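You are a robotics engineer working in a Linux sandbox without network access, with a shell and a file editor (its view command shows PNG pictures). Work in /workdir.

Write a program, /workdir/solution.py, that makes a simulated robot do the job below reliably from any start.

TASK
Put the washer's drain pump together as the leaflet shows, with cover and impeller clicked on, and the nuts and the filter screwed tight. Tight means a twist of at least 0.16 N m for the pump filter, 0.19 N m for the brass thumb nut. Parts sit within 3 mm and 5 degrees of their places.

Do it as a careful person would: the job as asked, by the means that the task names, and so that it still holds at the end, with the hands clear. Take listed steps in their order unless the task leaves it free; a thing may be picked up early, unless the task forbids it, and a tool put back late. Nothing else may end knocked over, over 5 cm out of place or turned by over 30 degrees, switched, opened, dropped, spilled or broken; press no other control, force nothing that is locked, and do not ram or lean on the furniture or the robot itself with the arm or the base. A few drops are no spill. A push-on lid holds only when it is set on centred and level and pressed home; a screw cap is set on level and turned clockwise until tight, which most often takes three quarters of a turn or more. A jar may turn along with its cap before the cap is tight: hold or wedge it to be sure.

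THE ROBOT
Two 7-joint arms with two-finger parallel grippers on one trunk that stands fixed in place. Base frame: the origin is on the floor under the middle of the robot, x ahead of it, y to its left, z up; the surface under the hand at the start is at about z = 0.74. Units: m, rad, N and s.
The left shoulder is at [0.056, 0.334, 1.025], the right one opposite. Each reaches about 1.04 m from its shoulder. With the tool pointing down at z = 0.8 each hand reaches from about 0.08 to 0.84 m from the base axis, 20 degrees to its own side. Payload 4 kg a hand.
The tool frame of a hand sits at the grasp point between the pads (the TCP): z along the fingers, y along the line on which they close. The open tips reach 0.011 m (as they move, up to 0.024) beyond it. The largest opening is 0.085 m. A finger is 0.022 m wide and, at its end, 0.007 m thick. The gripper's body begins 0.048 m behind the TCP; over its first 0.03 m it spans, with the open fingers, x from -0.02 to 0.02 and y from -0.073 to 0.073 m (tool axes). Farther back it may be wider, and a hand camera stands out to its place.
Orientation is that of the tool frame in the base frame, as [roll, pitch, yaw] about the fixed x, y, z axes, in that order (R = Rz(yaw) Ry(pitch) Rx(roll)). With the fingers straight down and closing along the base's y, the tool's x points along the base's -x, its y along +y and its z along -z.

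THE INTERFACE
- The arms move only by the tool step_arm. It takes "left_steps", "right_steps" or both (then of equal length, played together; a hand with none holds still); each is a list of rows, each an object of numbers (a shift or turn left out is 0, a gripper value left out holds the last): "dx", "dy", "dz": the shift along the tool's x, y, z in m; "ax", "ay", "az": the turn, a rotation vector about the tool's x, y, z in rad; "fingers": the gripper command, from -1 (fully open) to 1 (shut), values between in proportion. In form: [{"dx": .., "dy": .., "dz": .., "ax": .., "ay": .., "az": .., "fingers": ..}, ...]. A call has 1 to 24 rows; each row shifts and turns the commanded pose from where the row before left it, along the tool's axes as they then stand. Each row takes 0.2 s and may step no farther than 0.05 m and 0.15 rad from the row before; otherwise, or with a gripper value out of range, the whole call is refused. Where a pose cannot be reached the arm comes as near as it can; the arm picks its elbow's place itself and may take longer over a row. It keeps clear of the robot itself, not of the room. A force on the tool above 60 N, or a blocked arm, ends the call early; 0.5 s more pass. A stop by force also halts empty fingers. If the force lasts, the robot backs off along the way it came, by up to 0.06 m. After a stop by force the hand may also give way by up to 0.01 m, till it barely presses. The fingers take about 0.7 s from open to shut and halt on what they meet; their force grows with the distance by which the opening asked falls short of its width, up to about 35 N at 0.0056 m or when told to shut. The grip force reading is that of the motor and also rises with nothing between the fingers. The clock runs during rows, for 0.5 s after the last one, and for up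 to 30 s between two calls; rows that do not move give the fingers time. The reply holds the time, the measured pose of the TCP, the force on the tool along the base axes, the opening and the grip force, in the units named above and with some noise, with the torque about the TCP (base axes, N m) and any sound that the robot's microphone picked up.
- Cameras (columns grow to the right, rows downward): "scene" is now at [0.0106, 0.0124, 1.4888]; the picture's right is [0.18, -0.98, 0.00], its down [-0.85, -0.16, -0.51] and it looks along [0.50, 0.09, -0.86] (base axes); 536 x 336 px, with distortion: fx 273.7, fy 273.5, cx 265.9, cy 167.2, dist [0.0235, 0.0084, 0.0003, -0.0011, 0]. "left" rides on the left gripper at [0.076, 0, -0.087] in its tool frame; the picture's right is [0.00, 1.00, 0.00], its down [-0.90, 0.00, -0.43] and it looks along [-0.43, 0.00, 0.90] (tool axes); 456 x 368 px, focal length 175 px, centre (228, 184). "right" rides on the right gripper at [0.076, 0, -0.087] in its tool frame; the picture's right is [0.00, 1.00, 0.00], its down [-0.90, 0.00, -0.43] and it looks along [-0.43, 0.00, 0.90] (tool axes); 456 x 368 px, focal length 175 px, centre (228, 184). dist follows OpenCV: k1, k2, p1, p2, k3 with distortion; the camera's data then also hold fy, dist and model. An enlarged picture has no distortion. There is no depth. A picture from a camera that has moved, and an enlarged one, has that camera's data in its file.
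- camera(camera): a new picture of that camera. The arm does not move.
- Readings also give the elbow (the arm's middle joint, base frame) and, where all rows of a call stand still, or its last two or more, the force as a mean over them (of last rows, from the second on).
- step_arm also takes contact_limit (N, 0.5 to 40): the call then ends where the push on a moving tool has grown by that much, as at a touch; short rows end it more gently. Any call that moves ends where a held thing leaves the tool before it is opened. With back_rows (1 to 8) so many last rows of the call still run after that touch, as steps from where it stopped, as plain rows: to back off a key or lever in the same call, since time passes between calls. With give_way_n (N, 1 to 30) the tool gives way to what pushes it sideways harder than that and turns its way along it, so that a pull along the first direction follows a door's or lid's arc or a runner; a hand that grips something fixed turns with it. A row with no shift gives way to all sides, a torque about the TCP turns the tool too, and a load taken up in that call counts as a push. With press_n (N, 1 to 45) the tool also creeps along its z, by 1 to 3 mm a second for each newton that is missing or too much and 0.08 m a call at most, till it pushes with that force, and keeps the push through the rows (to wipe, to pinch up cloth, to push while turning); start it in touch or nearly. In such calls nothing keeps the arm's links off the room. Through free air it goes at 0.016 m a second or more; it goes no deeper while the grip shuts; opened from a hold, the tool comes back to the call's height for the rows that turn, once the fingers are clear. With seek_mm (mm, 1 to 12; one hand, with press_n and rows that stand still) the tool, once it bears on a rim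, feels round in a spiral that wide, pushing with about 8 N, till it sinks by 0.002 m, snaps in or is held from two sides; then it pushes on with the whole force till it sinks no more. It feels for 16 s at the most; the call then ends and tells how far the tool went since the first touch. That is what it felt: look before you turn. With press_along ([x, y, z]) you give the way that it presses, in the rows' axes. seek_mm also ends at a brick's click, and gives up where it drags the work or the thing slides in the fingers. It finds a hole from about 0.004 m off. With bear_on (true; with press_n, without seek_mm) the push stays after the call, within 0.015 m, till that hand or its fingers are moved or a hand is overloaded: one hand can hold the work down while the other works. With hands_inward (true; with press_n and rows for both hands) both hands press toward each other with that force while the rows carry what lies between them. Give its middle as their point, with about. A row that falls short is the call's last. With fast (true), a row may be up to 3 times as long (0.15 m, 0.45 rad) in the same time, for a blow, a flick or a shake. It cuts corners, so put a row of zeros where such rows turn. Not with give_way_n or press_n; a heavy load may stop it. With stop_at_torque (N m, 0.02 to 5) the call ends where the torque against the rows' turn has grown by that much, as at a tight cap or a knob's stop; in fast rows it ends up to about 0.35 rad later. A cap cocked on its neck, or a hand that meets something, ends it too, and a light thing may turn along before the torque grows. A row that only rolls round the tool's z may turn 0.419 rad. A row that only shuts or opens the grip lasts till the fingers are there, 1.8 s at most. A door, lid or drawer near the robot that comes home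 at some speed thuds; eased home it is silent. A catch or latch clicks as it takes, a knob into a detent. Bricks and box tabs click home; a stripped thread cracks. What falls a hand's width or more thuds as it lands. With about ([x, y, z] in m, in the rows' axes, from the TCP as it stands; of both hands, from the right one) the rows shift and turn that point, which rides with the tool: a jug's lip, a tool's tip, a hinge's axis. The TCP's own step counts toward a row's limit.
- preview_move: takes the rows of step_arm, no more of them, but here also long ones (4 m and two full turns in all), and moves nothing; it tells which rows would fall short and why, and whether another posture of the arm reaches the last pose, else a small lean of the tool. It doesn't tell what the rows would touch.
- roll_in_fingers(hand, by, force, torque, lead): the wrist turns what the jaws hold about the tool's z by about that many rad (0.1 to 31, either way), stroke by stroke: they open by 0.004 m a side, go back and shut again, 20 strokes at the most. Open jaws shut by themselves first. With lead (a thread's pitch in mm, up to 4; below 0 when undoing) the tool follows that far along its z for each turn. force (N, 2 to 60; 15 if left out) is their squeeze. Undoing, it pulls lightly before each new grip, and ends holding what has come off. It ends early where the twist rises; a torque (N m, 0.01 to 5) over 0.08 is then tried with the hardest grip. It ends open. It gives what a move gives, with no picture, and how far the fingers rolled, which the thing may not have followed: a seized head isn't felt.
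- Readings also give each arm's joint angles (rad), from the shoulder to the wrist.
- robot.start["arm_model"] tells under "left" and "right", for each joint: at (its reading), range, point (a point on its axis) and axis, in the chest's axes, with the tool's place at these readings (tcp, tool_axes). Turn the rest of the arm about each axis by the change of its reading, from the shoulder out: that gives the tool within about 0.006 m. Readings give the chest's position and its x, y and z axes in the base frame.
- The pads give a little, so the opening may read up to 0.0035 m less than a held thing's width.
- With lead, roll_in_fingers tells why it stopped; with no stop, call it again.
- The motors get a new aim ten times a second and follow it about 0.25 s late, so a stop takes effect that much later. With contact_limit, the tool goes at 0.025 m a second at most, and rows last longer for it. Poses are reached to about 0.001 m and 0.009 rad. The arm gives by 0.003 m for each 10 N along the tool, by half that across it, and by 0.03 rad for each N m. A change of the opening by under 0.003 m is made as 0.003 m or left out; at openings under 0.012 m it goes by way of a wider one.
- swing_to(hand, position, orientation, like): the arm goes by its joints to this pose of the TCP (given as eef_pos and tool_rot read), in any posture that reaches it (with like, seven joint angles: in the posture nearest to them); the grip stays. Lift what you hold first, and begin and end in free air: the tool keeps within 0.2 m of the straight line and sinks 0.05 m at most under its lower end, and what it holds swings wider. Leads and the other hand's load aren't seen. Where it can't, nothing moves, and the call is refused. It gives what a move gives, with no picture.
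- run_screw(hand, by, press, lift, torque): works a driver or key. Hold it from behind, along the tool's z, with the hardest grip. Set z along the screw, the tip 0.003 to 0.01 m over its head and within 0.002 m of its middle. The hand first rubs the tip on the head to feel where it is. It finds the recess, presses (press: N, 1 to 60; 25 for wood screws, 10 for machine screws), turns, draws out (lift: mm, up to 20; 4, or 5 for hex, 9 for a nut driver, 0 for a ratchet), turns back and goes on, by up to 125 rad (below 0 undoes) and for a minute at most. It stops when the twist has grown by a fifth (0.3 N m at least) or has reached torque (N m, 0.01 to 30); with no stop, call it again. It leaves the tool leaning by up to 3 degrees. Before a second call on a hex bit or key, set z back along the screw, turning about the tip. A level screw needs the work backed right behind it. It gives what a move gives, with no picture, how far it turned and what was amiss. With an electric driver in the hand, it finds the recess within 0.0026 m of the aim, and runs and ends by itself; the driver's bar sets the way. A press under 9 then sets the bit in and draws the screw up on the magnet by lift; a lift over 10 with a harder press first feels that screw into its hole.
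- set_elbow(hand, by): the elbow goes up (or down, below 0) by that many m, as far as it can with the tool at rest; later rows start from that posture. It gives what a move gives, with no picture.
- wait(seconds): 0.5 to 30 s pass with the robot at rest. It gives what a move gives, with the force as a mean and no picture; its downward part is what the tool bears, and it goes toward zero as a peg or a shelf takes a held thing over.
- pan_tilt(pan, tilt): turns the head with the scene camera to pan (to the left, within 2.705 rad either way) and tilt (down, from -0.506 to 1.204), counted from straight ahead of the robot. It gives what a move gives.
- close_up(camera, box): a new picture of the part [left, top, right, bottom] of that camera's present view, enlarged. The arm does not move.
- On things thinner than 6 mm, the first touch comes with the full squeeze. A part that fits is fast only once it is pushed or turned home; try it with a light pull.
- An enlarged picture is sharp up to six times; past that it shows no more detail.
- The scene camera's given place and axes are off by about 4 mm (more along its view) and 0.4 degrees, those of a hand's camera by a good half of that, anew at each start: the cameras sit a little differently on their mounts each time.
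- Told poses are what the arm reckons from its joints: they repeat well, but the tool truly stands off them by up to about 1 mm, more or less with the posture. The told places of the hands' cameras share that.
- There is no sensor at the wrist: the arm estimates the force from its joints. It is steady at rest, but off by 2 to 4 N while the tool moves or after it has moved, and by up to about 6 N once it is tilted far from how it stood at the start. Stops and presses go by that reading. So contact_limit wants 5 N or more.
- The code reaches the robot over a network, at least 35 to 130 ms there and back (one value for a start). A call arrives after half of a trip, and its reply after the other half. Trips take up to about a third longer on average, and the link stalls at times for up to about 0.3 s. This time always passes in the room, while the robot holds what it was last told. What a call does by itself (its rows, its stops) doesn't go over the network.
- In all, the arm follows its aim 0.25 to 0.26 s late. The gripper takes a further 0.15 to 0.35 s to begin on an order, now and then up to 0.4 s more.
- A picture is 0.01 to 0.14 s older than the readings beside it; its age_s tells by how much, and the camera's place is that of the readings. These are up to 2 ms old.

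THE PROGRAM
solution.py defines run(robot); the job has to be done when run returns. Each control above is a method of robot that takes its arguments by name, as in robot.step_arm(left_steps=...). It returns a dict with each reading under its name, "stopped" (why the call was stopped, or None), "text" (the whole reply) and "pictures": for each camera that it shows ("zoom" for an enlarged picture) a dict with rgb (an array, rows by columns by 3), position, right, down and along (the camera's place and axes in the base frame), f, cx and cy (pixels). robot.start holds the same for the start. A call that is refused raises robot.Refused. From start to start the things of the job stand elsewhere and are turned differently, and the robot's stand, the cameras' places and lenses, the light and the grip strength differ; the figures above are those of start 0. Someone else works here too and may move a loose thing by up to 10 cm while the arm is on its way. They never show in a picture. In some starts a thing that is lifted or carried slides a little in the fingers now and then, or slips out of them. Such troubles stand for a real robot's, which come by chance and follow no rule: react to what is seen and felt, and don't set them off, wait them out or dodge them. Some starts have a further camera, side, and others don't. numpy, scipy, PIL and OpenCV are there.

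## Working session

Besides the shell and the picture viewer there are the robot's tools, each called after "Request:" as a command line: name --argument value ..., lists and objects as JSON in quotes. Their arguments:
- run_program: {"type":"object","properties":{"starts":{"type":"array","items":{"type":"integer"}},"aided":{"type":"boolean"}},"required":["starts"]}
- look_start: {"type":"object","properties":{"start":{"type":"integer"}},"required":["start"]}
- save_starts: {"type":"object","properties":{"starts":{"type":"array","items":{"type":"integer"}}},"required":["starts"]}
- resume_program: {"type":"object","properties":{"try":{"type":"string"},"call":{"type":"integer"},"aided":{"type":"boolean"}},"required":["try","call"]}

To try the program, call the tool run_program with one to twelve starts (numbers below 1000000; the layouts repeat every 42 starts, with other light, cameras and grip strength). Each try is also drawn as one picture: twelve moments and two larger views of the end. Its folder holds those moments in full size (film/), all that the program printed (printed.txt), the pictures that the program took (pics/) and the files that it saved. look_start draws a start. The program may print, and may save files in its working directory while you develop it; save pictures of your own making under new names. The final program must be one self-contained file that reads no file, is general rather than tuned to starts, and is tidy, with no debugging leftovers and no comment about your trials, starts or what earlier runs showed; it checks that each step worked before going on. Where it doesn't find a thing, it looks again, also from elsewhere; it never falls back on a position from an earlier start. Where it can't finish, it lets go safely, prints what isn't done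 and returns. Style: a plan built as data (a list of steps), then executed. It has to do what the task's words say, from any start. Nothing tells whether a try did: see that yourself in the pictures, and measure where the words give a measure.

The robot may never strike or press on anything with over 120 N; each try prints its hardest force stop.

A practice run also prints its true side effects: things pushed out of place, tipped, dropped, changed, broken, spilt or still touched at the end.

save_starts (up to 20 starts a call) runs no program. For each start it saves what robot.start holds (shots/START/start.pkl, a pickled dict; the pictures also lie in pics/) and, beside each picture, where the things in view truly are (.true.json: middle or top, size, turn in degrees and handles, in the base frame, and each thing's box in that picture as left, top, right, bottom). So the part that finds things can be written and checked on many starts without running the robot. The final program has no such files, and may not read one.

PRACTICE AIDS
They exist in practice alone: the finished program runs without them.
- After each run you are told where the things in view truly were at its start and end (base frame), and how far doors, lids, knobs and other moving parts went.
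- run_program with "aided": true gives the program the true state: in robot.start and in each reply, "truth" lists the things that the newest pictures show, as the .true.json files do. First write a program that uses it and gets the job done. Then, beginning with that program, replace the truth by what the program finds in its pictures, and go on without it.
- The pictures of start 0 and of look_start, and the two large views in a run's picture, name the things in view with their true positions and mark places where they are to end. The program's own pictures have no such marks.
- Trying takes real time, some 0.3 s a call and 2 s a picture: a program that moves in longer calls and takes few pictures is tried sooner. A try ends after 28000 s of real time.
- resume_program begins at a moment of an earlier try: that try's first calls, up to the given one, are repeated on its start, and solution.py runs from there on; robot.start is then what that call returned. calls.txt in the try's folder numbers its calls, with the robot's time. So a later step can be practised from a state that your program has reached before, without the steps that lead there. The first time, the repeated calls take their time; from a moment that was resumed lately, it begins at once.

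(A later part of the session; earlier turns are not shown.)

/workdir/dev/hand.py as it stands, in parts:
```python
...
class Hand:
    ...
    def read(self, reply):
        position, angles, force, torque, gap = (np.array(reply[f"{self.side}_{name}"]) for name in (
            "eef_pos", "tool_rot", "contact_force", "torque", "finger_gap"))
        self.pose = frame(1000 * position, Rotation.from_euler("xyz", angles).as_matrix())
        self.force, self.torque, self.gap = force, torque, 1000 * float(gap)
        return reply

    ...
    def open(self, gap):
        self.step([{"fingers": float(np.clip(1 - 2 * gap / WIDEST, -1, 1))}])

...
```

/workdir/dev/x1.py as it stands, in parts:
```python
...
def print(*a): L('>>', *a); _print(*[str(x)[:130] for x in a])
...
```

Request:
run_program --starts '[65,68,52,59,61,48,54,63,71,55,57,60]'

```text
start 65: the program ran to its end; ended at 1267 s after 881 calls; force stops 0; side effects: none; picture: runs/037_start65/film.png
truly, at the start (base frame, m): magnet rotor middle [0.467, 0.243, 0.767], turned -70.0 degrees; shaft guide middle [0.567, 0.348, 0.748], turned 118.0 degrees; seal ring middle [0.769, 0.121, 0.744], turned 38.0 degrees; pump housing middle [0.721, -0.114, 0.776], turned -95.0 degrees; coil cover middle [0.482, 0.134, 0.751], turned 85.0 degrees; impeller middle [0.585, 0.222, 0.748], turned 60.0 degrees; pump filter middle [0.551, -0.256, 0.766], turned 6.0 degrees; brass thumb nut middle [0.62, -0.068, 0.747], turned 40.0 degrees; brass thumb nut middle [0.525, -0.049, 0.747], turned 72.0 degrees
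truly, at the end (base frame, m): magnet rotor middle [0.65, 0.07, 0.795], turned -177.0 degrees; shaft guide middle [0.65, 0.07, 0.802], turned 147.0 degrees; seal ring middle [0.65, 0.07, 0.804], turned 51.0 degrees; pump housing middle [0.65, 0.071, 0.845], turned -90.0 degrees; coil cover middle [0.594, 0.07, 0.777], turned 90.0 degrees; impeller middle [0.65, 0.07, 0.819], turned -18.0 degrees; pump filter middle [0.65, 0.071, 0.87], turned 167.0 degrees; brass thumb nut middle [0.65, 0.137, 0.822], turned 54.0 degrees; brass thumb nut middle [0.65, 0.003, 0.822], turned -166.0 degrees
Once more, as the coil cover is not where it was.
The pump is put together.

start 68: the program ran to its end; ended at 1417 s after 972 calls; force stops 0; side effects: none; picture: runs/037_start68/film.png
truly, at the start (base frame, m): magnet rotor middle [0.535, 0.444, 0.767], turned 40.0 degrees; shaft guide middle [0.673, 0.257, 0.748], turned -112.0 degrees; seal ring middle [0.645, 0.429, 0.744], turned 25.0 degrees; pump housing middle [0.718, -0.029, 0.776], turned 72.0 degrees; coil cover middle [0.578, 0.312, 0.751], turned -64.0 degrees; impeller middle [0.763, 0.3, 0.748], turned 70.0 degrees; pump filter middle [0.486, -0.199, 0.766], turned 26.0 degrees; brass thumb nut middle [0.607, 0.002, 0.747], turned -40.0 degrees; brass thumb nut middle [0.436, 0.016, 0.747], turned 98.0 degrees
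truly, at the end (base frame, m): magnet rotor middle [0.65, 0.12, 0.795], turned -51.0 degrees; shaft guide middle [0.65, 0.12, 0.802], turned -128.0 degrees; seal ring middle [0.65, 0.12, 0.804], turned -31.0 degrees; pump housing middle [0.65, 0.12, 0.845], turned -91.0 degrees; coil cover middle [0.594, 0.12, 0.777], turned -90.0 degrees; impeller middle [0.65, 0.12, 0.819], turned -106.0 degrees; pump filter middle [0.65, 0.12, 0.87], turned -166.0 degrees; brass thumb nut middle [0.65, 0.187, 0.822], turned 9.0 degrees; brass thumb nut middle [0.65, 0.053, 0.823], turned 159.0 degrees
The pump is put together.

start 52: the program ran to its end; ended at 1257 s after 739 calls; force stops 0; side effects: none; picture: runs/037_start52/film.png
truly, at the start (base frame, m): magnet rotor middle [0.709, 0.25, 0.767], turned 22.0 degrees; shaft guide middle [0.62, 0.157, 0.748], turned 78.0 degrees; seal ring middle [0.509, -0.075, 0.744], turned -96.0 degrees; pump housing middle [0.7, -0.318, 0.776], turned -47.0 degrees; coil cover middle [0.723, -0.098, 0.751], turned -70.0 degrees; impeller middle [0.427, 0.292, 0.748], turned 64.0 degrees; pump filter middle [0.722, 0.018, 0.766], turned -96.0 degrees; brass thumb nut middle [0.447, 0.003, 0.747], turned -23.0 degrees; brass thumb nut middle [0.538, -0.145, 0.747], turned -172.0 degrees
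truly, at the end (base frame, m): magnet rotor middle [0.65, 0.02, 0.795], turned 83.0 degrees; shaft guide middle [0.65, 0.02, 0.802], turned 94.0 degrees; seal ring middle [0.65, 0.02, 0.804], turned -109.0 degrees; pump housing middle [0.649, 0.02, 0.845], turned -90.0 degrees; coil cover middle [0.594, 0.02, 0.777], turned -90.0 degrees; impeller middle [0.65, 0.02, 0.819], turned -29.0 degrees; pump filter middle [0.649, 0.02, 0.87], turned 165.0 degrees; brass thumb nut middle [0.65, -0.047, 0.822], turned -141.0 degrees; brass thumb nut middle [0.65, 0.087, 0.822], turned -140.0 degrees
Once more, as the left hand was stopped: stopped in row 6 (left hand): the held thing left the tool; the commanded pose is now the
Once more, as the left hand was stopped: stopped in row 5 (left hand): the held thing left the tool; the commanded pose is now the
The pump is put together.

start 59: the program ran to its end; ended at 1056 s after 671 calls; force stops 0; side effects: none; picture: runs/037_start59/film.png
truly, at the start (base frame, m): magnet rotor middle [0.538, -0.134, 0.767], turned 94.0 degrees; shaft guide middle [0.479, 0.17, 0.748], turned 138.0 degrees; seal ring middle [0.462, 0.086, 0.744], turned 162.0 degrees; pump housing middle [0.727, -0.18, 0.776], turned 148.0 degrees; coil cover middle [0.524, -0.025, 0.751], turned 130.0 degrees; impeller middle [0.716, 0.234, 0.748], turned 63.0 degrees; pump filter middle [0.555, -0.285, 0.766], turned -154.0 degrees; brass thumb nut middle [0.558, 0.043, 0.747], turned 38.0 degrees; brass thumb nut middle [0.591, -0.161, 0.747], turned -108.0 degrees
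truly, at the end (base frame, m): magnet rotor middle [0.7, 0.02, 0.795], turned 110.0 degrees; shaft guide middle [0.7, 0.02, 0.802], turned 153.0 degrees; seal ring middle [0.7, 0.019, 0.804], turned 70.0 degrees; pump housing middle [0.701, 0.02, 0.845], turned -90.0 degrees; coil cover middle [0.644, 0.02, 0.777], turned 90.0 degrees; impeller middle [0.7, 0.02, 0.819], turned 92.0 degrees; pump filter middle [0.701, 0.02, 0.87], turned -150.0 degrees; brass thumb nut middle [0.7, -0.047, 0.822], turned -105.0 degrees; brass thumb nut middle [0.7, 0.087, 0.822], turned -106.0 degrees
The pump is put together.

start 61: the program ran to its end; ended at 1371 s after 873 calls; force stops 0; side effects: none; picture: runs/037_start61/film.png
truly, at the start (base frame, m): magnet rotor middle [0.514, -0.213, 0.767], turned -22.0 degrees; shaft guide middle [0.689, 0.153, 0.748], turned 49.0 degrees; seal ring middle [0.401, 0.172, 0.744], turned -63.0 degrees; pump housing middle [0.612, -0.275, 0.776], turned 70.0 degrees; coil cover middle [0.342, 0.038, 0.751], turned -170.0 degrees; impeller middle [0.727, 0.07, 0.748], turned -42.0 degrees; pump filter middle [0.695, -0.07, 0.766], turned -38.0 degrees; brass thumb nut middle [0.428, -0.3, 0.747], turned -36.0 degrees; brass thumb nut middle [0.402, 0.005, 0.747], turned -141.0 degrees
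truly, at the end (base frame, m): magnet rotor middle [0.6, -0.03, 0.795], turned -22.0 degrees; shaft guide middle [0.6, -0.03, 0.802], turned 140.0 degrees; seal ring middle [0.6, -0.03, 0.804], turned -94.0 degrees; pump housing middle [0.601, -0.03, 0.845], turned -90.0 degrees; coil cover middle [0.544, -0.03, 0.777], turned -90.0 degrees; impeller middle [0.6, -0.03, 0.819], turned 15.0 degrees; pump filter middle [0.601, -0.03, 0.87], turned -150.0 degrees; brass thumb nut middle [0.6, -0.097, 0.822], turned 78.0 degrees; brass thumb nut middle [0.6, 0.037, 0.822], turned -154.0 degrees
The pump is put together.

start 48: the program ran to its end; ended at 1251 s after 790 calls; force stops 0; side effects: none; picture: runs/037_start48/film.png
truly, at the start (base frame, m): magnet rotor middle [0.649, -0.158, 0.767], turned -91.0 degrees; shaft guide middle [0.348, 0.241, 0.748], turned 100.0 degrees; seal ring middle [0.644, 0.138, 0.744], turned -99.0 degrees; pump housing middle [0.628, -0.305, 0.776], turned -73.0 degrees; coil cover middle [0.699, -0.097, 0.751], turned -13.0 degrees; impeller middle [0.42, 0.044, 0.748], turned 124.0 degrees; pump filter middle [0.452, -0.181, 0.766], turned -109.0 degrees; brass thumb nut middle [0.682, 0.049, 0.747], turned 119.0 degrees; brass thumb nut middle [0.587, -0.165, 0.747], turned 116.0 degrees
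truly, at the end (base frame, m): magnet rotor middle [0.6, -0.03, 0.795], turned -90.0 degrees; shaft guide middle [0.6, -0.03, 0.802], turned -8.0 degrees; seal ring middle [0.6, -0.03, 0.804], turned -145.0 degrees; pump housing middle [0.6, -0.03, 0.845], turned -90.0 degrees; coil cover middle [0.544, -0.03, 0.777], turned 90.0 degrees; impeller middle [0.6, -0.03, 0.819], turned 60.0 degrees; pump filter middle [0.6, -0.03, 0.87], turned -42.0 degrees; brass thumb nut middle [0.6, 0.037, 0.822], turned 11.0 degrees; brass thumb nut middle [0.6, -0.097, 0.822], turned 124.0 degrees
Once more, as the left hand was stopped: stopped in row 11 (left hand): the held thing left the tool; the commanded pose is now th
Once more, as the right hand was stopped: stopped in row 4 (right hand): the held thing left the tool; the commanded pose is now t
Once more, as the right hand was stopped: stopped in row 4 (right hand): the held thing left the tool; the commanded pose is now t
The pump is put together.

start 54: the program ran to its end; ended at 1448 s after 1007 calls; force stops 0; side effects: none; picture: runs/037_start54/film.png
truly, at the start (base frame, m): magnet rotor middle [0.591, 0.02, 0.767], turned 45.0 degrees; shaft guide middle [0.7, 0.379, 0.748], turned -160.0 degrees; seal ring middle [0.508, 0.326, 0.744], turned -26.0 degrees; pump housing middle [0.708, -0.044, 0.776], turned 78.0 degrees; coil cover middle [0.516, 0.186, 0.751], turned -93.0 degrees; impeller middle [0.582, 0.409, 0.748], turned -49.0 degrees; pump filter middle [0.565, -0.179, 0.766], turned -2.0 degrees; brass thumb nut middle [0.466, 0.083, 0.747], turned -20.0 degrees; brass thumb nut middle [0.531, -0.01, 0.747], turned 64.0 degrees
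truly, at the end (base frame, m): magnet rotor middle [0.65, 0.17, 0.795], turned 143.0 degrees; shaft guide middle [0.65, 0.17, 0.802], turned 123.0 degrees; seal ring middle [0.65, 0.169, 0.804], turned -80.0 degrees; pump housing middle [0.65, 0.17, 0.845], turned -90.0 degrees; coil cover middle [0.594, 0.17, 0.777], turned -90.0 degrees; impeller middle [0.65, 0.17, 0.819], turned -30.0 degrees; pump filter middle [0.65, 0.17, 0.87], turned -105.0 degrees; brass thumb nut middle [0.65, 0.103, 0.822], turned -53.0 degrees; brass thumb nut middle [0.65, 0.237, 0.822], turned 44.0 degrees
Once more, as the left hand was stopped: stopped in row 5 (left hand): the held thing left the tool; the commanded pose is now the
Once more, as the left hand was stopped: stopped in row 5 (left hand): the held thing left the tool; the commanded pose is now the
Once more, as the brass thumb nut is not where it was.
The pump is put together.

start 63: the program ran to its end; ended at 1207 s after 823 calls; force stops 0; side effects: none; picture: runs/037_start63/film.png
truly, at the start (base frame, m): magnet rotor middle [0.674, 0.388, 0.767], turned -63.0 degrees; shaft guide middle [0.704, 0.076, 0.748], turned -65.0 degrees; seal ring middle [0.45, 0.393, 0.744], turned 76.0 degrees; pump housing middle [0.596, -0.154, 0.776], turned 49.0 degrees; coil cover middle [0.715, 0.189, 0.751], turned 121.0 degrees; impeller middle [0.544, 0.348, 0.748], turned 74.0 degrees; pump filter middle [0.679, -0.008, 0.766], turned -5.0 degrees; brass thumb nut middle [0.552, 0.253, 0.747], turned 73.0 degrees; brass thumb nut middle [0.421, 0.073, 0.747], turned -116.0 degrees
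truly, at the end (base frame, m): magnet rotor middle [0.6, 0.12, 0.795], turned -64.0 degrees; shaft guide middle [0.6, 0.12, 0.802], turned 24.0 degrees; seal ring middle [0.6, 0.12, 0.804], turned 3.0 degrees; pump housing middle [0.6, 0.121, 0.845], turned -91.0 degrees; coil cover middle [0.544, 0.12, 0.777], turned 90.0 degrees; impeller middle [0.6, 0.12, 0.819], turned 15.0 degrees; pump filter middle [0.6, 0.121, 0.87], turned -86.0 degrees; brass thumb nut middle [0.6, 0.187, 0.824], turned 53.0 degrees; brass thumb nut middle [0.6, 0.053, 0.822], turned -166.0 degrees
Once more, as the coil cover is not where it was.
The pump is put together.

start 71: the program ran to its end; ended at 1480 s after 990 calls; force stops 0; side effects: none; picture: runs/037_start71/film.png
truly, at the start (base frame, m): magnet rotor middle [0.559, 0.073, 0.767], turned -7.0 degrees; shaft guide middle [0.513, -0.039, 0.748], turned -9.0 degrees; seal ring middle [0.676, 0.327, 0.744], turned 19.0 degrees; pump housing middle [0.696, -0.19, 0.776], turned -20.0 degrees; coil cover middle [0.645, 0.162, 0.751], turned -11.0 degrees; impeller middle [0.685, 0.096, 0.748], turned -9.0 degrees; pump filter middle [0.566, -0.289, 0.766], turned 38.0 degrees; brass thumb nut middle [0.553, -0.15, 0.747], turned -133.0 degrees; brass thumb nut middle [0.838, -0.053, 0.747], turned 162.0 degrees
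truly, at the end (base frame, m): magnet rotor middle [0.7, -0.03, 0.795], turned -20.0 degrees; shaft guide middle [0.7, -0.03, 0.802], turned -69.0 degrees; seal ring middle [0.7, -0.03, 0.804], turned -66.0 degrees; pump housing middle [0.7, -0.031, 0.845], turned -90.0 degrees; coil cover middle [0.644, -0.03, 0.777], turned -90.0 degrees; impeller middle [0.7, -0.03, 0.819], turned 15.0 degrees; pump filter middle [0.7, -0.031, 0.87], turned 174.0 degrees; brass thumb nut middle [0.7, 0.037, 0.822], turned -133.0 degrees; brass thumb nut middle [0.7, -0.097, 0.822], turned 116.0 degrees
Once more, as the coil cover is not where it was.
The pump is put together.

start 55: the program ran to its end; ended at 1280 s after 893 calls; force stops 0; side effects: none; picture: runs/037_start55/film.png
truly, at the start (base frame, m): magnet rotor middle [0.699, 0.112, 0.767], turned -92.0 degrees; shaft guide middle [0.617, 0.279, 0.748], turned -142.0 degrees; seal ring middle [0.422, 0.231, 0.744], turned -46.0 degrees; pump housing middle [0.559, -0.097, 0.776], turned -173.0 degrees; coil cover middle [0.411, 0.01, 0.751], turned 77.0 degrees; impeller middle [0.542, 0.252, 0.748], turned 110.0 degrees; pump filter middle [0.663, -0.204, 0.766], turned 10.0 degrees; brass thumb nut middle [0.422, -0.1, 0.747], turned -167.0 degrees; brass thumb nut middle [0.518, -0.261, 0.747], turned -149.0 degrees; drain pump leaflet middle [0.872, -0.067, 0.873], turned -83.0 degrees
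truly, at the end (base frame, m): magnet rotor middle [0.6, 0.07, 0.795], turned -76.0 degrees; shaft guide middle [0.6, 0.07, 0.802], turned -177.0 degrees; seal ring middle [0.6, 0.07, 0.804], turned -124.0 degrees; pump housing middle [0.6, 0.07, 0.845], turned -90.0 degrees; coil cover middle [0.544, 0.07, 0.777], turned 90.0 degrees; impeller middle [0.6, 0.07, 0.819], turned 89.0 degrees; pump filter middle [0.6, 0.07, 0.87], turned -94.0 degrees; brass thumb nut middle [0.6, 0.003, 0.822], turned 155.0 degrees; brass thumb nut middle [0.6, 0.137, 0.822], turned -89.0 degrees
The pump is put together.

start 57: the program ran to its end; ended at 1119 s after 766 calls; force stops 0; side effects: none; picture: runs/037_start57/film.png
truly, at the start (base frame, m): magnet rotor middle [0.48, 0.108, 0.767], turned -160.0 degrees; shaft guide middle [0.464, 0.057, 0.748], turned 50.0 degrees; seal ring middle [0.697, 0.149, 0.744], turned -172.0 degrees; pump housing middle [0.619, -0.178, 0.776], turned -104.0 degrees; coil cover middle [0.539, 0.204, 0.751], turned 102.0 degrees; impeller middle [0.597, 0.282, 0.748], turned 40.0 degrees; pump filter middle [0.388, -0.137, 0.766], turned -164.0 degrees; brass thumb nut middle [0.502, -0.076, 0.747], turned -86.0 degrees; brass thumb nut middle [0.631, 0.202, 0.747], turned -134.0 degrees
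truly, at the end (base frame, m): magnet rotor middle [0.6, 0.07, 0.795], turned 170.0 degrees; shaft guide middle [0.6, 0.07, 0.802], turned 20.0 degrees; seal ring middle [0.6, 0.07, 0.804], turned -150.0 degrees; pump housing middle [0.6, 0.07, 0.845], turned -90.0 degrees; coil cover middle [0.544, 0.07, 0.777], turned 90.0 degrees; impeller middle [0.6, 0.07, 0.819], turned 15.0 degrees; pump filter middle [0.6, 0.07, 0.87], turned -165.0 degrees; brass thumb nut middle [0.6, 0.137, 0.822], turned -53.0 degrees; brass thumb nut middle [0.6, 0.003, 0.822], turned 98.0 degrees
Once more, as the seal ring is not where it was.
The pump is put together.

start 60: the program ran to its end; ended at 1195 s after 750 calls; force stops 0; side effects: none; picture: runs/037_start60/film.png
truly, at the start (base frame, m): magnet rotor middle [0.375, 0.264, 0.767], turned 47.0 degrees; shaft guide middle [0.541, 0.329, 0.748], turned 79.0 degrees; seal ring middle [0.683, 0.258, 0.744], turned 66.0 degrees; pump housing middle [0.61, -0.129, 0.776], turned -101.0 degrees; coil cover middle [0.4, 0.119, 0.751], turned -177.0 degrees; impeller middle [0.66, 0.403, 0.748], turned -54.0 degrees; pump filter middle [0.333, -0.053, 0.766], turned -35.0 degrees; brass thumb nut middle [0.449, 0.226, 0.747], turned 176.0 degrees; brass thumb nut middle [0.472, 0.022, 0.747], turned 77.0 degrees
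truly, at the end (base frame, m): magnet rotor middle [0.6, 0.12, 0.795], turned -58.0 degrees; shaft guide middle [0.6, 0.12, 0.802], turned 52.0 degrees; seal ring middle [0.601, 0.12, 0.804], turned 77.0 degrees; pump housing middle [0.6, 0.12, 0.845], turned -90.0 degrees; coil cover middle [0.544, 0.12, 0.777], turned -90.0 degrees; impeller middle [0.6, 0.12, 0.819], turned -150.0 degrees; pump filter middle [0.6, 0.12, 0.87], turned -145.0 degrees; brass thumb nut middle [0.6, 0.053, 0.822], turned 106.0 degrees; brass thumb nut middle [0.6, 0.187, 0.822], turned 40.0 degrees
Once more, as the coil cover is not where it was.
Once more, as the left hand was stopped: stopped in row 5 (left hand): the held thing left the tool; the commanded pose is now the
Once more, as the left hand was stopped: stopped in row 6 (left hand): the held thing left the tool; the commanded pose is now the
The pump is put together.
```

```bash
cd /workdir; cd runs/037_start63; grep -n "tight\|inspect brass\|STATE" log.txt | tail -14; a=$(grep -n "STATE done5" log.txt | cut -d: -f1); b=$(grep -n "STATE done6" log.txt | cut -d: -f1); sed -n "$((b-48)),${b}p" log.txt | cut -c1-200 | sed 's/ j\[[^]]*\]//'
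```

```text
218:STATE done4 after call 207
241:STATE done5 after call 226
261:   inspect brass thumb nut 6.1 [ 0.  -0.7]
266:   inspect brass thumb nut 6.2 [ 0.2 -0.6]
381:   tight [ 4. 13. -7. 32. -1. 28.]
385:   inspect brass thumb nut 2.1 [ 0.6 -0.2]
386:STATE done6 after call 364
406:   inspect brass thumb nut 5.5 [ 0.  -0.5]
412:   inspect brass thumb nut 6.8 [0.5 0. ]
763:   tight [ -1.   2.   7. -13.  20.   5.   3.  -4.   0.  19.  46.]
767:   inspect brass thumb nut 0.6 [ 0.7 -0.1]
768:STATE done7 after call 739
848:   tight [19. 45.]
853:STATE done8 after call 817
#319 t494 step_ l n12 {'stop_at_torque': 0.3} p[598.7 185.9 104.8] h-136 f[-4.3 -0.8 -0.5] tz0.210 g24.8/37 
#320 t495 step_ l n1  p[598.8 186.  104.9] h-136 f[-0.2  0.  -0.8] tz0.070 g33.5/0 
#321 t496 step_ l n1  p[598.7 186.  104.8] h-136 f[-0.2  0.  -0.8] tz0.080 g33.5/0 
#322 t499 step_ l n12  p[600.9 185.3 105.3] h-44 f[-0.3 -0.2  0. ] tz0.110 g33.5/0 
#323 t500 step_ l n1  p[600.4 186.1 105.2] h-44 f[-0.4  0.6  0.6] tz0.180 g24.8/36 
#324 t503 step_ l n12 {'stop_at_torque': 0.3} p[599.1 186.  105.2] h-136 f[-3.1  0.1 -0.5] tz0.060 g24.8/37 
#325 t504 step_ l n1  p[600.4 186.4 105.3] h-136 f[-0.6 -0.5 -0.9] tz0.020 g33.5/0 
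#326 t505 step_ l n1  p[600.3 186.4 105.4] h-136 f[-0.5 -0.5 -0.9] tz0.020 g33.5/0 
#327 t508 step_ l n12  p[600.1 186.1 104.8] h-44 f[ 0.4  0.5 -0.8] tz0.060 g33.5/0 
#328 t509 step_ l n1  p[600.3 186.2 105.2] h-44 f[ 1.1  0.5 -0.9] tz0.260 g24.8/36 
#329 t512 step_ l n12 {'stop_at_torque': 0.3} p[599.  186.1 104.9] h-136 f[-3.1 -1.1 -1.5] tz0.240 g24.8/37 
#330 t513 step_ l n1  p[600.1 186.1 104.9] h-136 f[-1.1 -1.2 -1.3] tz0.100 g33.5/0 
#331 t514 step_ l n1  p[600.  186.1 105. ] h-136 f[-1.2 -1.1 -1.4] tz0.090 g33.5/0 
#332 t517 step_ l n12  p[600.7 185.4 105.3] h-44 f[-0.3 -0.2  0. ] tz0.110 g33.5/0 
#333 t518 step_ l n1  p[600.7 185.8 105.2] h-44 f[-0.4 -0.3  0.2] tz0.040 g33.5/0 
#334 t519 step_ l n1  p[600.6 186.  104. ] h-44 f[-0.6 -0.2  0.3] tz-0.240 g33.5/0 
#335 t520 step_ l n1  p[600.5 185.9 104. ] h-44 f[-0.9 -0.3  0.4] tz-0.190 g24.5/37 
#336 t521 step_ l n12 {'stop_at_torque': 0.3} p[600.3 185.9 104. ] h-51 f[-0.2 -0.8 -0.5] tz0.000 g24.5/36 stopped in row 3 (left hand): the torque grew by the amount asked
#337 t522 step_ l n1  p[600.4 185.9 104. ] h-51 f[-0.1 -0.4 -0.5] tz0.000 g33.1/0 
#338 t523 step_ l n1  p[600.3 185.9 104. ] h-51 f[-0.1 -0.4 -0.5] tz0.010 g33.1/0 
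#339 t524 step_ l n1  p[600.3 185.9 104. ] h-51 f[-0.1 -0.4 -0.5] tz0.040 g24.5/37 
#340 t525 step_ l n3  p[600.3 185.8 104. ] h-57 f[-2.8 -0.3  0.7] tz0.030 g24.5/37 
#341 t526 step_ l n1  p[600.7 185.8 104.3] h-57 f[-0.3 -0.7 -0.3] tz-0.010 g33.1/0 
#342 t527 step_ l n1  p[600.6 185.8 104.4] h-57 f[-0.2 -0.8 -0.3] tz-0.020 g33.1/0 
#343 t528 step_ l n1  p[600.4 185.6 104.4] h-57 f[-1.1 -1.1 -0.3] tz-0.020 g24.5/37 
#344 t530 step_ l n3  p[600.3 185.6 104.4] h-62 f[-1.9 -0.7  0.1] tz0.020 g24.5/37 
#345 t531 step_ l n1  p[601.3 185.6 104.5] h-62 f[ 0.  -0.1 -0.3] tz-0.110 g33.1/0 
#346 t531 step_ l n1  p[601.2 185.6 104.6] h-62 f[ 0.  -0.1 -0.3] tz-0.110 g33.1/0 
#347 t533 step_ l n1  p[600.3 185.3 104.6] h-62 f[-2.1 -1.  -0.1] tz-0.080 g24.5/37 
#348 t534 step_ l n3  p[600.2 185.3 104.6] h-68 f[-1.6 -1.6 -0.6] tz-0.030 g24.5/37 
#349 t535 step_ l n1  p[601.3 186.4 104.3] h-68 f[ 0.4 -0.8 -1.1] tz0.040 g33.1/0 
#350 t535 step_ l n1  p[601.2 186.4 104.2] h-68 f[ 0.4 -0.8 -1. ] tz0.050 g33.1/0 
#351 t537 step_ l n1  p[600.2 185.9 104.4] h-68 f[-1.3 -1.5 -0.5] tz0.050 g24.5/37 
#352 t538 step_ l n3  p[600.1 185.9 104.4] h-73 f[-3.4  0.3  1.2] tz0.180 g24.5/37 
#353 t539 step_ l n1  p[601.1 186.  103.6] h-73 f[ 0.1 -0.1 -0.8] tz-0.140 g33.1/0 
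#354 t540 step_ l n1  p[601.  186.  103.6] h-73 f[ 0.1  0.  -0.8] tz-0.140 g33.1/0 
#355 t541 step_ l n1  p[600.1 185.9 103.5] h-73 f[-2.4  0.4  0.3] tz0.180 g24.5/37 
#356 t542 step_ l n3  p[600.  185.8 103.4] h-79 f[-2.4 -0.1 -1.5] tz0.030 g24.5/37 
#357 t543 step_ l n1  p[601.2 186.1 103.5] h-79 f[-0.3  0.3 -0.6] tz0.040 g33.1/0 
#358 t544 step_ l n1  p[600.9 185.8 104.6] h-79 f[-0.3 -0.7 -0.6] tz-0.040 g33.1/0 
#359 t545 step_ l n1  p[599.9 185.8 104.9] h-79 f[-2.9 -1.1  0.5] tz-0.020 g24.5/36 
#360 t546 step_ l n3  p[599.7 185.7 104.9] h-85 f[-3.1 -0.8 -0.1] tz0.220 g24.5/37 
#361 t548 step_ l n1  p[600.5 186.2 103.9] h-85 f[ 0.   0.  -0.3] tz-0.060 g33.1/0 
   tight [ 4. 13. -7. 32. -1. 28.]
#362 t549 step_ l n1  p[600.4 186.2 104. ] h-85 f[ 0.1  0.  -0.3] tz-0.060 g33.1/0 
#363 t549 step_ l n1  p[599.9 186.3 133.6] h-85 f[-0.4  0.3 -1.4] tz-0.030 g33.1/0 
   fit63 nut share 0.76 at [601.4 185.8  76.8] rot [ -0.6  -0.2 -84.6] moved [ 0.6 -0.2  2.1] inspect [76, 75, 70, 74] 0.2s
   inspect brass thumb nut 2.1 [ 0.6 -0.2]
STATE done6 after call 364
```

```bash
cd /workdir; cat > dev/tights.py <<'EOF'
import re,glob,sys,numpy as np
rows=[]
for f in sorted(sum((glob.glob(f'/workdir/runs/{r}_start*/log.txt') for r in sys.argv[1:]),[])):
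    L=open(f).read().split('\n'); last=None; turned=0; h0=None; prev=None; tight=None; n=0
    for l in L:
        m=re.match(r'\s+inspect (.*?) ([-\d.]+|None) ',l)
        if m and ('nut' in m[1] or 'filter' in m[1]):
            if tight: print(f.split('/')[-2].replace('_start',':'),m[1].split()[-1][:3],f'{h0}>{m[2]} {turned/360:.2f}',tight); tight=None
            h0=m[2]; turned=0; prev=None
        m=re.match(r'#\d+ t\d+ step_ . n(\d+) .*h(-?\d+) .* g([\d.]+)/(\d+)',l)
        if m:
            h=int(m[2]); grip=int(m[4])>10
            if prev is not None and grip and prev[1] and int(m[1])>=3: turned+=(prev[0]-h+30)%360-30
            prev=(h,grip)
        m=re.match(r'\s+tight \[(.*)\]',l)
        if m: tight=' '.join(m[1].replace('.','').split())
EOF
python3 dev/tights.py 029 030 032 033 037 > /tmp/t.txt; grep " nut " /tmp/t.txt | sed 's/ nut//' | sort -k3,3n | awk '{printf "%s | ", $0; if (NR%2==0) print ""}'
```

```text
037:63 6.2>2.1 3.95 4 13 -7 32 -1 28 | 037:68 5.9>1.3 5.17 13 4 -21 -3 20 -27 7 -9 5 4 22 4 1 23 -20 -12 3 25 2 4 1 -12 -5 34 13 -11 2 0 -12 23 -11 -29 -9 7 27 | 
033:29 6.4>0.6 5.97 51 | 030:19 7.0>1.0 5.98 26 28 | 
029:16 6.1>0.1 5.99 35 | 032:18 6.5>0.2 5.99 34 | 
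033:20 6.5>0.3 6.00 30 38 | 037:60 6.3>0.2 6.00 33 34 | 
030:10 6.2>0.4 6.01 41 | 032:7 7.2>1.4 6.01 43 | 
029:16 6.4>0.2 6.02 34 | 029:8 6.4>0.1 6.02 31 30 | 
030:1 6.8>0.0 6.02 46 | 033:31 6.2>0.5 6.02 27 38 | 
037:52 6.3>0.4 6.02 49 | 037:59 6.5>1.4 6.02 44 | 
037:59 6.6>0.0 6.02 37 | 037:63 6.8>0.6 6.02 -1 2 7 -13 20 5 3 -4 0 19 46 | 
029:10 6.9>1.1 6.03 35 | 030:0 6.5>0.3 6.03 28 44 | 
032:10 6.2>0.3 6.03 36 | 032:19 6.5>0.9 6.03 52 | 
032:7 6.0>0.5 6.03 29 39 | 032:8 6.6>0.5 6.03 28 29 | 
033:22 5.9>-0.3 6.03 54 | 033:31 5.9>-0.0 6.03 21 35 | 
037:61 6.1>-0.1 6.03 37 | 033:28 6.6>2.1 6.04 34 39 | 
033:28 6.9>1.3 6.04 31 34 | 033:30 6.7>0.4 6.04 37 | 
037:48 6.3>0.2 6.04 13 29 48 | 037:52 6.4>0.4 6.04 32 35 | 
037:54 6.3>0.8 6.04 23 34 27 | 037:60 6.4>0.2 6.04 24 35 | 
029:15 6.4>0.6 6.05 17 29 38 | 030:19 6.3>0.2 6.05 11 8 32 32 | 
032:19 6.5>0.5 6.05 33 23 3 32 | 033:30 6.0>0.0 6.05 14 16 10 29 32 | 
029:15 6.0>-0.3 6.06 37 | 029:6 6.3>0.5 6.06 25 41 | 
030:0 6.1>0.0 6.06 20 30 42 | 030:1 5.8>0.0 6.06 50 | 
032:17 7.7>1.7 6.06 26 28 | 037:48 6.9>0.6 6.06 32 30 | 
037:71 8.0>0.4 6.06 33 28 | 030:10 6.2>0.3 6.07 23 27 17 17 16 28 | 
030:7 7.0>0.9 6.07 28 19 16 34 | 033:21 6.3>0.0 6.07 36 | 
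037:54 6.0>0.0 6.07 12 10 11 22 32 29 | 029:13 6.7>0.2 6.08 27 39 | 
029:9 6.4>0.3 6.08 50 | 030:7 6.8>0.2 6.08 50 | 
033:27 6.3>0.6 6.08 34 | 033:27 6.4>0.7 6.08 29 42 | 
037:55 6.9>1.1 6.08 35 | 030:4 6.3>0.5 6.09 14 37 | 
032:10 6.1>1.6 6.09 46 | 033:22 6.3>-0.4 6.09 32 37 | 
037:68 6.5>0.4 6.09 19 31 29 | 029:11 6.2>0.2 6.10 13 24 23 -14 19 35 | 
029:6 6.5>0.1 6.10 27 23 9 16 30 | 029:8 6.6>0.7 6.10 35 | 
033:20 6.8>0.3 6.10 30 44 | 033:24 6.3>0.1 6.10 32 31 | 
029:13 6.5>0.6 6.11 28 30 | 029:14 6.4>-0.1 6.11 49 | 
030:2 6.7>2.0 6.11 50 | 030:4 7.2>2.5 6.11 34 36 | 
032:11 6.6>0.1 6.11 30 24 37 | 032:3 6.7>2.3 6.11 37 | 
033:29 6.2>0.4 6.11 51 | 037:65 6.5>0.7 6.11 24 29 21 8 33 | 
029:12 6.7>0.6 6.12 24 29 6 21 41 | 029:9 8.4>0.3 6.12 25 33 19 8 11 16 26 | 
032:17 6.3>0.0 6.12 22 22 7 9 6 29 33 | 030:12 6.9>1.0 6.13 19 22 29 28 | 
030:2 6.2>-0.1 6.13 28 33 | 032:12 6.2>-0.0 6.13 40 | 
032:5 6.4>0.6 6.13 23 23 23 8 17 39 | 032:3 6.5>0.2 6.15 28 5 18 8 7 27 | 
033:21 6.1>0.2 6.15 27 20 12 44 | 037:57 6.8>0.6 6.16 8 5 20 19 23 9 7 21 39 | 
037:61 6.4>0.5 6.16 12 16 15 23 13 22 39 | 037:71 5.4>-2.6 6.16 7 -6 0 14 32 40 | 
032:18 6.5>0.5 6.17 27 12 3 17 39 | 032:5 5.7>0.4 6.17 27 21 28 | 
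032:8 6.8>1.1 6.18 31 13 -4 23 34 | 033:24 5.0>-1.7 6.18 34 32 | 
037:65 5.5>-0.6 6.18 30 33 | 029:11 6.4>0.8 6.19 11 1 29 32 | 
032:11 6.5>1.7 6.19 32 24 19 11 17 30 | 032:12 6.3>0.3 6.19 34 23 20 18 39 | 
037:57 6.4>0.4 6.19 22 23 25 24 15 4 18 17 12 6 17 37 | 029:10 6.6>0.2 6.20 28 15 -23 12 39 | 
029:12 5.9>0.2 6.20 11 28 11 5 41 | 033:25 6.7>1.8 6.20 20 25 20 2 10 30 36 | 
030:12 5.7>0.4 6.21 30 21 9 8 17 41 | 029:14 5.8>-0.3 6.22 23 8 -9 18 23 32 17 23 6 23 14 28 | 
037:55 6.4>0.9 6.25 32 31 | 033:25 6.2>1.6 6.26 16 24 24 17 16 -2 30 36 | 
```

```bash
cd /workdir; grep " fil " /tmp/t.txt | sed 's/ fil//' | sort -k3,3n | awk '{printf "%s | ", $0; if (NR%3==0) print ""}'; echo; cd runs/037_start63; b=$(grep -n "STATE done8" log.txt | cut -d: -f1); sed -n "$((b-34)),${b}p" log.txt | cut -c1-170 | sed 's/ j\[[^]]*\]//'
```

```text
032:17 8.3>0.3 1.98 -4 10 17 19 28 23 | 032:7 9.0>0.3 1.98 32 | 037:71 7.3>-2.7 1.98 31 | 
030:10 8.4>0.3 1.99 15 20 27 29 | 030:12 8.4>0.4 1.99 31 29 | 032:12 8.5>1.0 1.99 25 29 | 
032:3 8.0>0.8 1.99 30 27 | 032:5 8.2>0.5 1.99 25 23 | 037:63 7.7>-0.4 1.99 19 45 | 
037:65 8.3>0.4 1.99 21 24 27 | 029:11 8.5>0.4 2.00 31 33 | 029:13 8.3>0.0 2.00 33 | 
029:16 8.4>0.5 2.00 27 29 | 029:6 8.4>0.5 2.00 56 | 030:2 8.2>0.6 2.00 48 | 
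030:4 8.3>0.4 2.00 30 44 | 030:7 8.6>1.4 2.00 21 28 37 | 032:18 8.2>-0.1 2.00 24 91 | 
032:19 8.6>1.0 2.00 30 128 | 033:20 7.9>0.1 2.00 13 104 | 033:21 8.4>-0.3 2.00 58 | 
033:25 7.8>0.0 2.00 26 23 | 033:28 8.0>0.1 2.00 34 | 033:29 8.2>-0.0 2.00 20 92 | 
033:31 8.0>-0.1 2.00 25 50 | 037:48 8.0>0.2 2.00 25 28 | 037:54 8.2>-0.2 2.00 86 | 
037:60 7.9>0.6 2.00 25 30 | 029:14 8.6>0.2 2.01 111 | 029:15 8.2>0.1 2.01 98 | 
029:8 7.9>0.6 2.01 92 | 029:9 8.5>0.6 2.01 30 108 | 030:0 8.6>0.7 2.01 92 | 
030:1 8.2>0.3 2.01 126 | 032:10 8.0>-0.2 2.01 29 114 | 032:11 8.5>0.6 2.01 28 94 | 
032:8 8.3>0.4 2.01 28 35 | 033:24 8.5>-0.7 2.01 30 76 | 033:27 8.9>1.1 2.01 28 117 | 
033:30 8.5>0.9 2.01 23 123 | 037:52 8.7>0.5 2.01 111 | 037:59 8.0>-1.4 2.01 27 138 | 
037:61 8.0>-0.0 2.01 21 21 26 80 | 037:68 8.1>0.4 2.01 123 | 033:22 8.1>-0.1 2.02 99 | 
037:57 8.1>0.2 2.02 88 | 037:55 8.6>0.7 2.06 22 25 | 
#786 t1142 step_ l n1  p[601.  119.5 179.3] h-92 f[-0.7  0.4 -1.7] tz0.040 g20.9/0 
#787 t1143 step_ l n1  p[599.7 119.7 179.2] h-92 f[-3.2  1.2 -1.3] tz0.110 g11.9/37 
#788 t1145 step_ l n7 {'stop_at_torque': 0.3} p[599.2 119.9 178.8] h-134 f[-4.7  1.3  0.9] tz0.130 g11.9/36 
#789 t1146 step_ l n1  p[599.2 119.9 178.8] h-134 f[-0.8 -0.7 -1.2] tz0.110 g20.9/0 
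#790 t1148 step_ l n1  p[599.4 120.  178.8] h-134 f[-0.9 -0.7 -1.2] tz0.110 g65.5/0 
#791 t1153 step_ l n23  p[600.6 118.8 178.7] h45 f[-0.3  0.6 -1.5] tz-0.020 g65.5/0 
#792 t1154 step_ l n1  p[600.7 119.2 178.7] h45 f[-0.2  0.5 -1.4] tz-0.050 g65.5/0 
#793 t1155 step_ l n1  p[601.1 119.5 178.4] h46 f[-0.3  0.7 -2.3] tz-0.020 g65.5/0 
#794 t1157 step_ l n1  p[599.8 120.4 178.8] h46 f[-3.2  2.  -1.1] tz0.090 g11.9/37 
#795 t1162 step_ l n24 {'stop_at_torque': 0.3} p[599.9 120.7 177.4] h-92 f[-4.6  3.5  1.9] tz0.090 g11.9/36 
#796 t1164 step_ l n1  p[599.9 120.7 177.4] h-92 f[ 0.1  0.3 -0.5] tz0.060 g20.9/0 
#797 t1164 step_ l n1  p[601.3 119.7 176.8] h-92 f[-0.3 -0.4 -1.3] tz0.050 g20.9/0 
#798 t1165 step_ l n1  p[601.5 119.7 177.7] h-92 f[-0.3 -0.1 -1.6] tz-0.060 g20.9/0 
#799 t1166 step_ l n1  p[599.9 119.6 178. ] h-92 f[-2.7 -0.1 -0.9] tz-0.090 g11.9/37 
#800 t1169 step_ l n7 {'stop_at_torque': 0.3} p[599.4 119.8 177.5] h-135 f[-4.8  1.5  0.8] tz0.070 g11.9/37 
#801 t1171 step_ l n1  p[599.4 120.  177.2] h-135 f[ 0.8 -0.5 -1.6] tz0.040 g20.9/0 
#802 t1172 step_ l n1  p[599.4 119.9 177.1] h-135 f[ 0.8 -0.6 -1.6] tz0.040 g65.9/0 
#803 t1177 step_ l n23  p[601.2 119.3 177.4] h45 f[ 0.1 -1.2 -0.7] tz0.110 g65.9/0 
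#804 t1179 step_ l n1  p[599.7 120.4 176.5] h45 f[-3.4  0.2 -0.7] tz0.050 g11.9/37 
#805 t1185 step_ l n24 {'stop_at_torque': 0.3} p[599.8 121.  175.3] h-76 f[ 0.2 -0.6 -1.6] tz0.080 g11.9/37 stopped in row 22 (left hand): the torq
#806 t1186 step_ l n1  p[599.7 121.  175.3] h-76 f[-0.1 -0.9 -1.6] tz0.230 g20.9/0 
#807 t1187 step_ l n1  p[601.2 118.9 176.3] h-76 f[-0.9 -0.5 -1.5] tz0.110 g20.9/0 
#808 t1188 step_ l n1  p[600.4 118.7 175.9] h-76 f[-3.  -0.3 -1. ] tz-0.210 g11.9/37 
#809 t1190 step_ l n3  p[600.3 118.6 175.8] h-81 f[-3.9 -0.4 -1.5] tz0.340 g11.9/37 
#810 t1191 step_ l n1  p[601.4 119.  176. ] h-81 f[-0.4 -0.4 -1.2] tz0.150 g20.9/0 
#811 t1192 step_ l n1  p[601.3 119.  176. ] h-81 f[-0.3 -0.3 -1.2] tz0.140 g20.9/0 
#812 t1193 step_ l n1  p[600.3 118.6 175.9] h-81 f[-3.1  0.  -0.6] tz0.170 g11.9/36 
#813 t1194 step_ l n3  p[600.1 118.6 175.9] h-86 f[-3.6 -0.5 -1.1] tz0.380 g11.9/37 
#814 t1195 step_ l n1  p[601.5 119.  176.3] h-87 f[-0.4 -0.5 -1.7] tz-0.070 g20.9/0 
   tight [19. 45.]
#815 t1196 step_ l n1  p[601.4 119.  176.5] h-87 f[-0.4 -0.6 -1.7] tz-0.070 g65.5/0 
#816 t1197 step_ l n1  p[601.4 118.9 206.2] h-87 f[ 0.  -0.5 -1.4] tz-0.060 g65.5/0 
   fit77 filter share 0.87 at [601.  118.8  95.4] rot [ -0.2  -0.3 -85.3] moved [-0.1 -0.5 -0.4] inspect [86, 88, 86, 56, 58] 0.4s
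   inspect pump filter -0.4 [-0.1 -0.5]
STATE done8 after call 817
```

```bash
cd /workdir/runs; for r in 037_start68 037_start55 037_start59 037_start61; do echo $r; b=$(grep -n "   tight" $r/log.txt | tail -1 | cut -d: -f1); sed -n "$((b-22)),${b}p" $r/log.txt | awk '/stop_at/{buf=""} {buf=buf"\n"$0} END{print buf}' | sed 's/ j\[[^]]*\]//; s/step_ //; s/{.stop_at_torque.: 0.3}/G/; s/ t[0-9]* / /; s/ f\[[^]]*\]//' | cut -c1-100; done
```

```text
037_start68

#958 l n24 G p[649.  120.4 177.1] h13 tz0.430 g12.0/41 stopped in row 7 (left hand): the torque grew
#959 l n1  p[649.  120.3 177.2] h13 tz0.290 g20.7/0 
#960 l n1  p[650.1 119.3 176.9] h13 tz0.270 g20.7/0 
#961 l n1  p[649.8 120.7 177. ] h13 tz0.380 g12.0/41 
#962 l n3  p[649.9 120.8 177. ] h9 tz1.410 g13.6/41 
#963 l n1  p[650.2 118.7 177. ] h7 tz0.180 g21.2/0 
   tight [123.]
037_start55

#876 r n24 G p[600.   70.  176.6] h95 tz-0.390 g12.1/32 stopped in row 3 (right hand): the torque gr
#877 r n1  p[600.1  70.  176.6] h96 tz-0.200 g20.7/0 
#878 r n1  p[600.1  70.  176.7] h96 tz-0.150 g20.7/0 
#879 r n1  p[600.   69.9 176.6] h96 tz-0.190 g12.1/33 
#880 r n3  p[600.   70.  176.6] h91 tz0.050 g12.1/33 
#881 r n1  p[600.   70.  176.6] h91 tz-0.170 g20.7/0 
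#882 r n1  p[600.1  69.9 176.6] h91 tz-0.170 g20.7/0 
#883 r n1  p[600.2  70.  176.4] h91 tz-0.060 g12.1/33 
#884 r n3  p[600.2  69.9 176.3] h85 tz0.060 g12.1/33 
#885 r n1  p[600.3  69.9 176.4] h85 tz-0.190 g20.7/0 
   tight [22. 25.]
037_start59

#651 l n15 G p[699.6  21.8 162.3] h-69 tz-0.320 g57.2/44 stopped in row 15 (left hand): the torque g
#652 l n1  p[699.7  22.2 162.5] h-68 tz-0.100 g66.8/0 
#653 l n1  p[699.7  22.1 162.5] h-68 tz-0.100 g72.0/0 
#654 l n12  p[698.   18.  160.6] h16 tz-0.100 g72.0/0 
#655 l n1  p[698.4  18.5 160.6] h15 tz-0.120 g72.0/0 
#656 l n1  p[698.3  18.7 160.8] h15 tz-0.120 g58.0/45 
#657 l n3  p[698.2  18.9 160.7] h10 tz0.050 g58.0/44 
#658 l n1  p[698.2  18.9 160.8] h10 tz-0.220 g67.2/0 
#659 l n1  p[698.2  18.9 160.8] h10 tz-0.210 g67.2/0 
#660 l n1  p[698.2  18.9 161.1] h10 tz-0.230 g58.0/44 
#661 l n3  p[697.8  19.1 161.2] h6 tz1.200 g58.0/45 
#662 l n1  p[697.4  19.6 160.3] h4 tz-0.180 g67.2/0 
   tight [ 27. 138.]
037_start61

#847 r n24 G p[600.9 -29.9 176.1] h48 tz-0.150 g12.0/40 stopped in row 9 (right hand): the torque gr
#848 r n1  p[600.9 -29.9 176.2] h49 tz0.000 g20.8/0 
#849 r n1  p[600.9 -29.9 176.1] h49 tz0.010 g20.8/0 
#850 r n1  p[600.9 -29.9 176.2] h49 tz-0.060 g12.0/40 
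#851 r n3  p[600.9 -29.9 176.2] h44 tz0.100 g12.0/40 
#852 r n1  p[601.  -29.9 176.2] h43 tz-0.110 g20.8/0 
#853 r n1  p[600.9 -29.9 176.2] h43 tz-0.100 g20.8/0 
#854 r n1  p[601.  -29.9 176.3] h44 tz-0.110 g12.0/40 
#855 r n3  p[601.  -29.9 176.2] h38 tz0.070 g12.0/40 
#856 r n1  p[601.  -29.9 176.3] h38 tz-0.140 g20.8/0 
#857 r n1  p[601.  -29.9 176.2] h38 tz-0.150 g20.8/0 
#858 r n1  p[601.  -29.9 175.6] h38 tz-0.010 g12.0/40 
#859 r n3  p[601.  -29.9 175.6] h33 tz0.270 g12.0/40 
#860 r n1  p[601.  -29.9 175.6] h32 tz0.010 g20.8/0 
#861 r n1  p[600.6 -30.2 174.5] h33 tz-0.060 g20.8/0 
#862 r n1  p[601.1 -29.9 175.7] h33 tz-0.030 g20.8/0 
#863 r n1  p[601.1 -30.  175.7] h33 tz-0.040 g12.0/40 
#864 r n3  p[601.2 -29.9 175.7] h29 tz0.800 g12.4/40 
#865 r n1  p[601.2 -29.9 175.7] h27 tz0.000 g21.2/0 
   tight [21. 21. 26. 80.]
```

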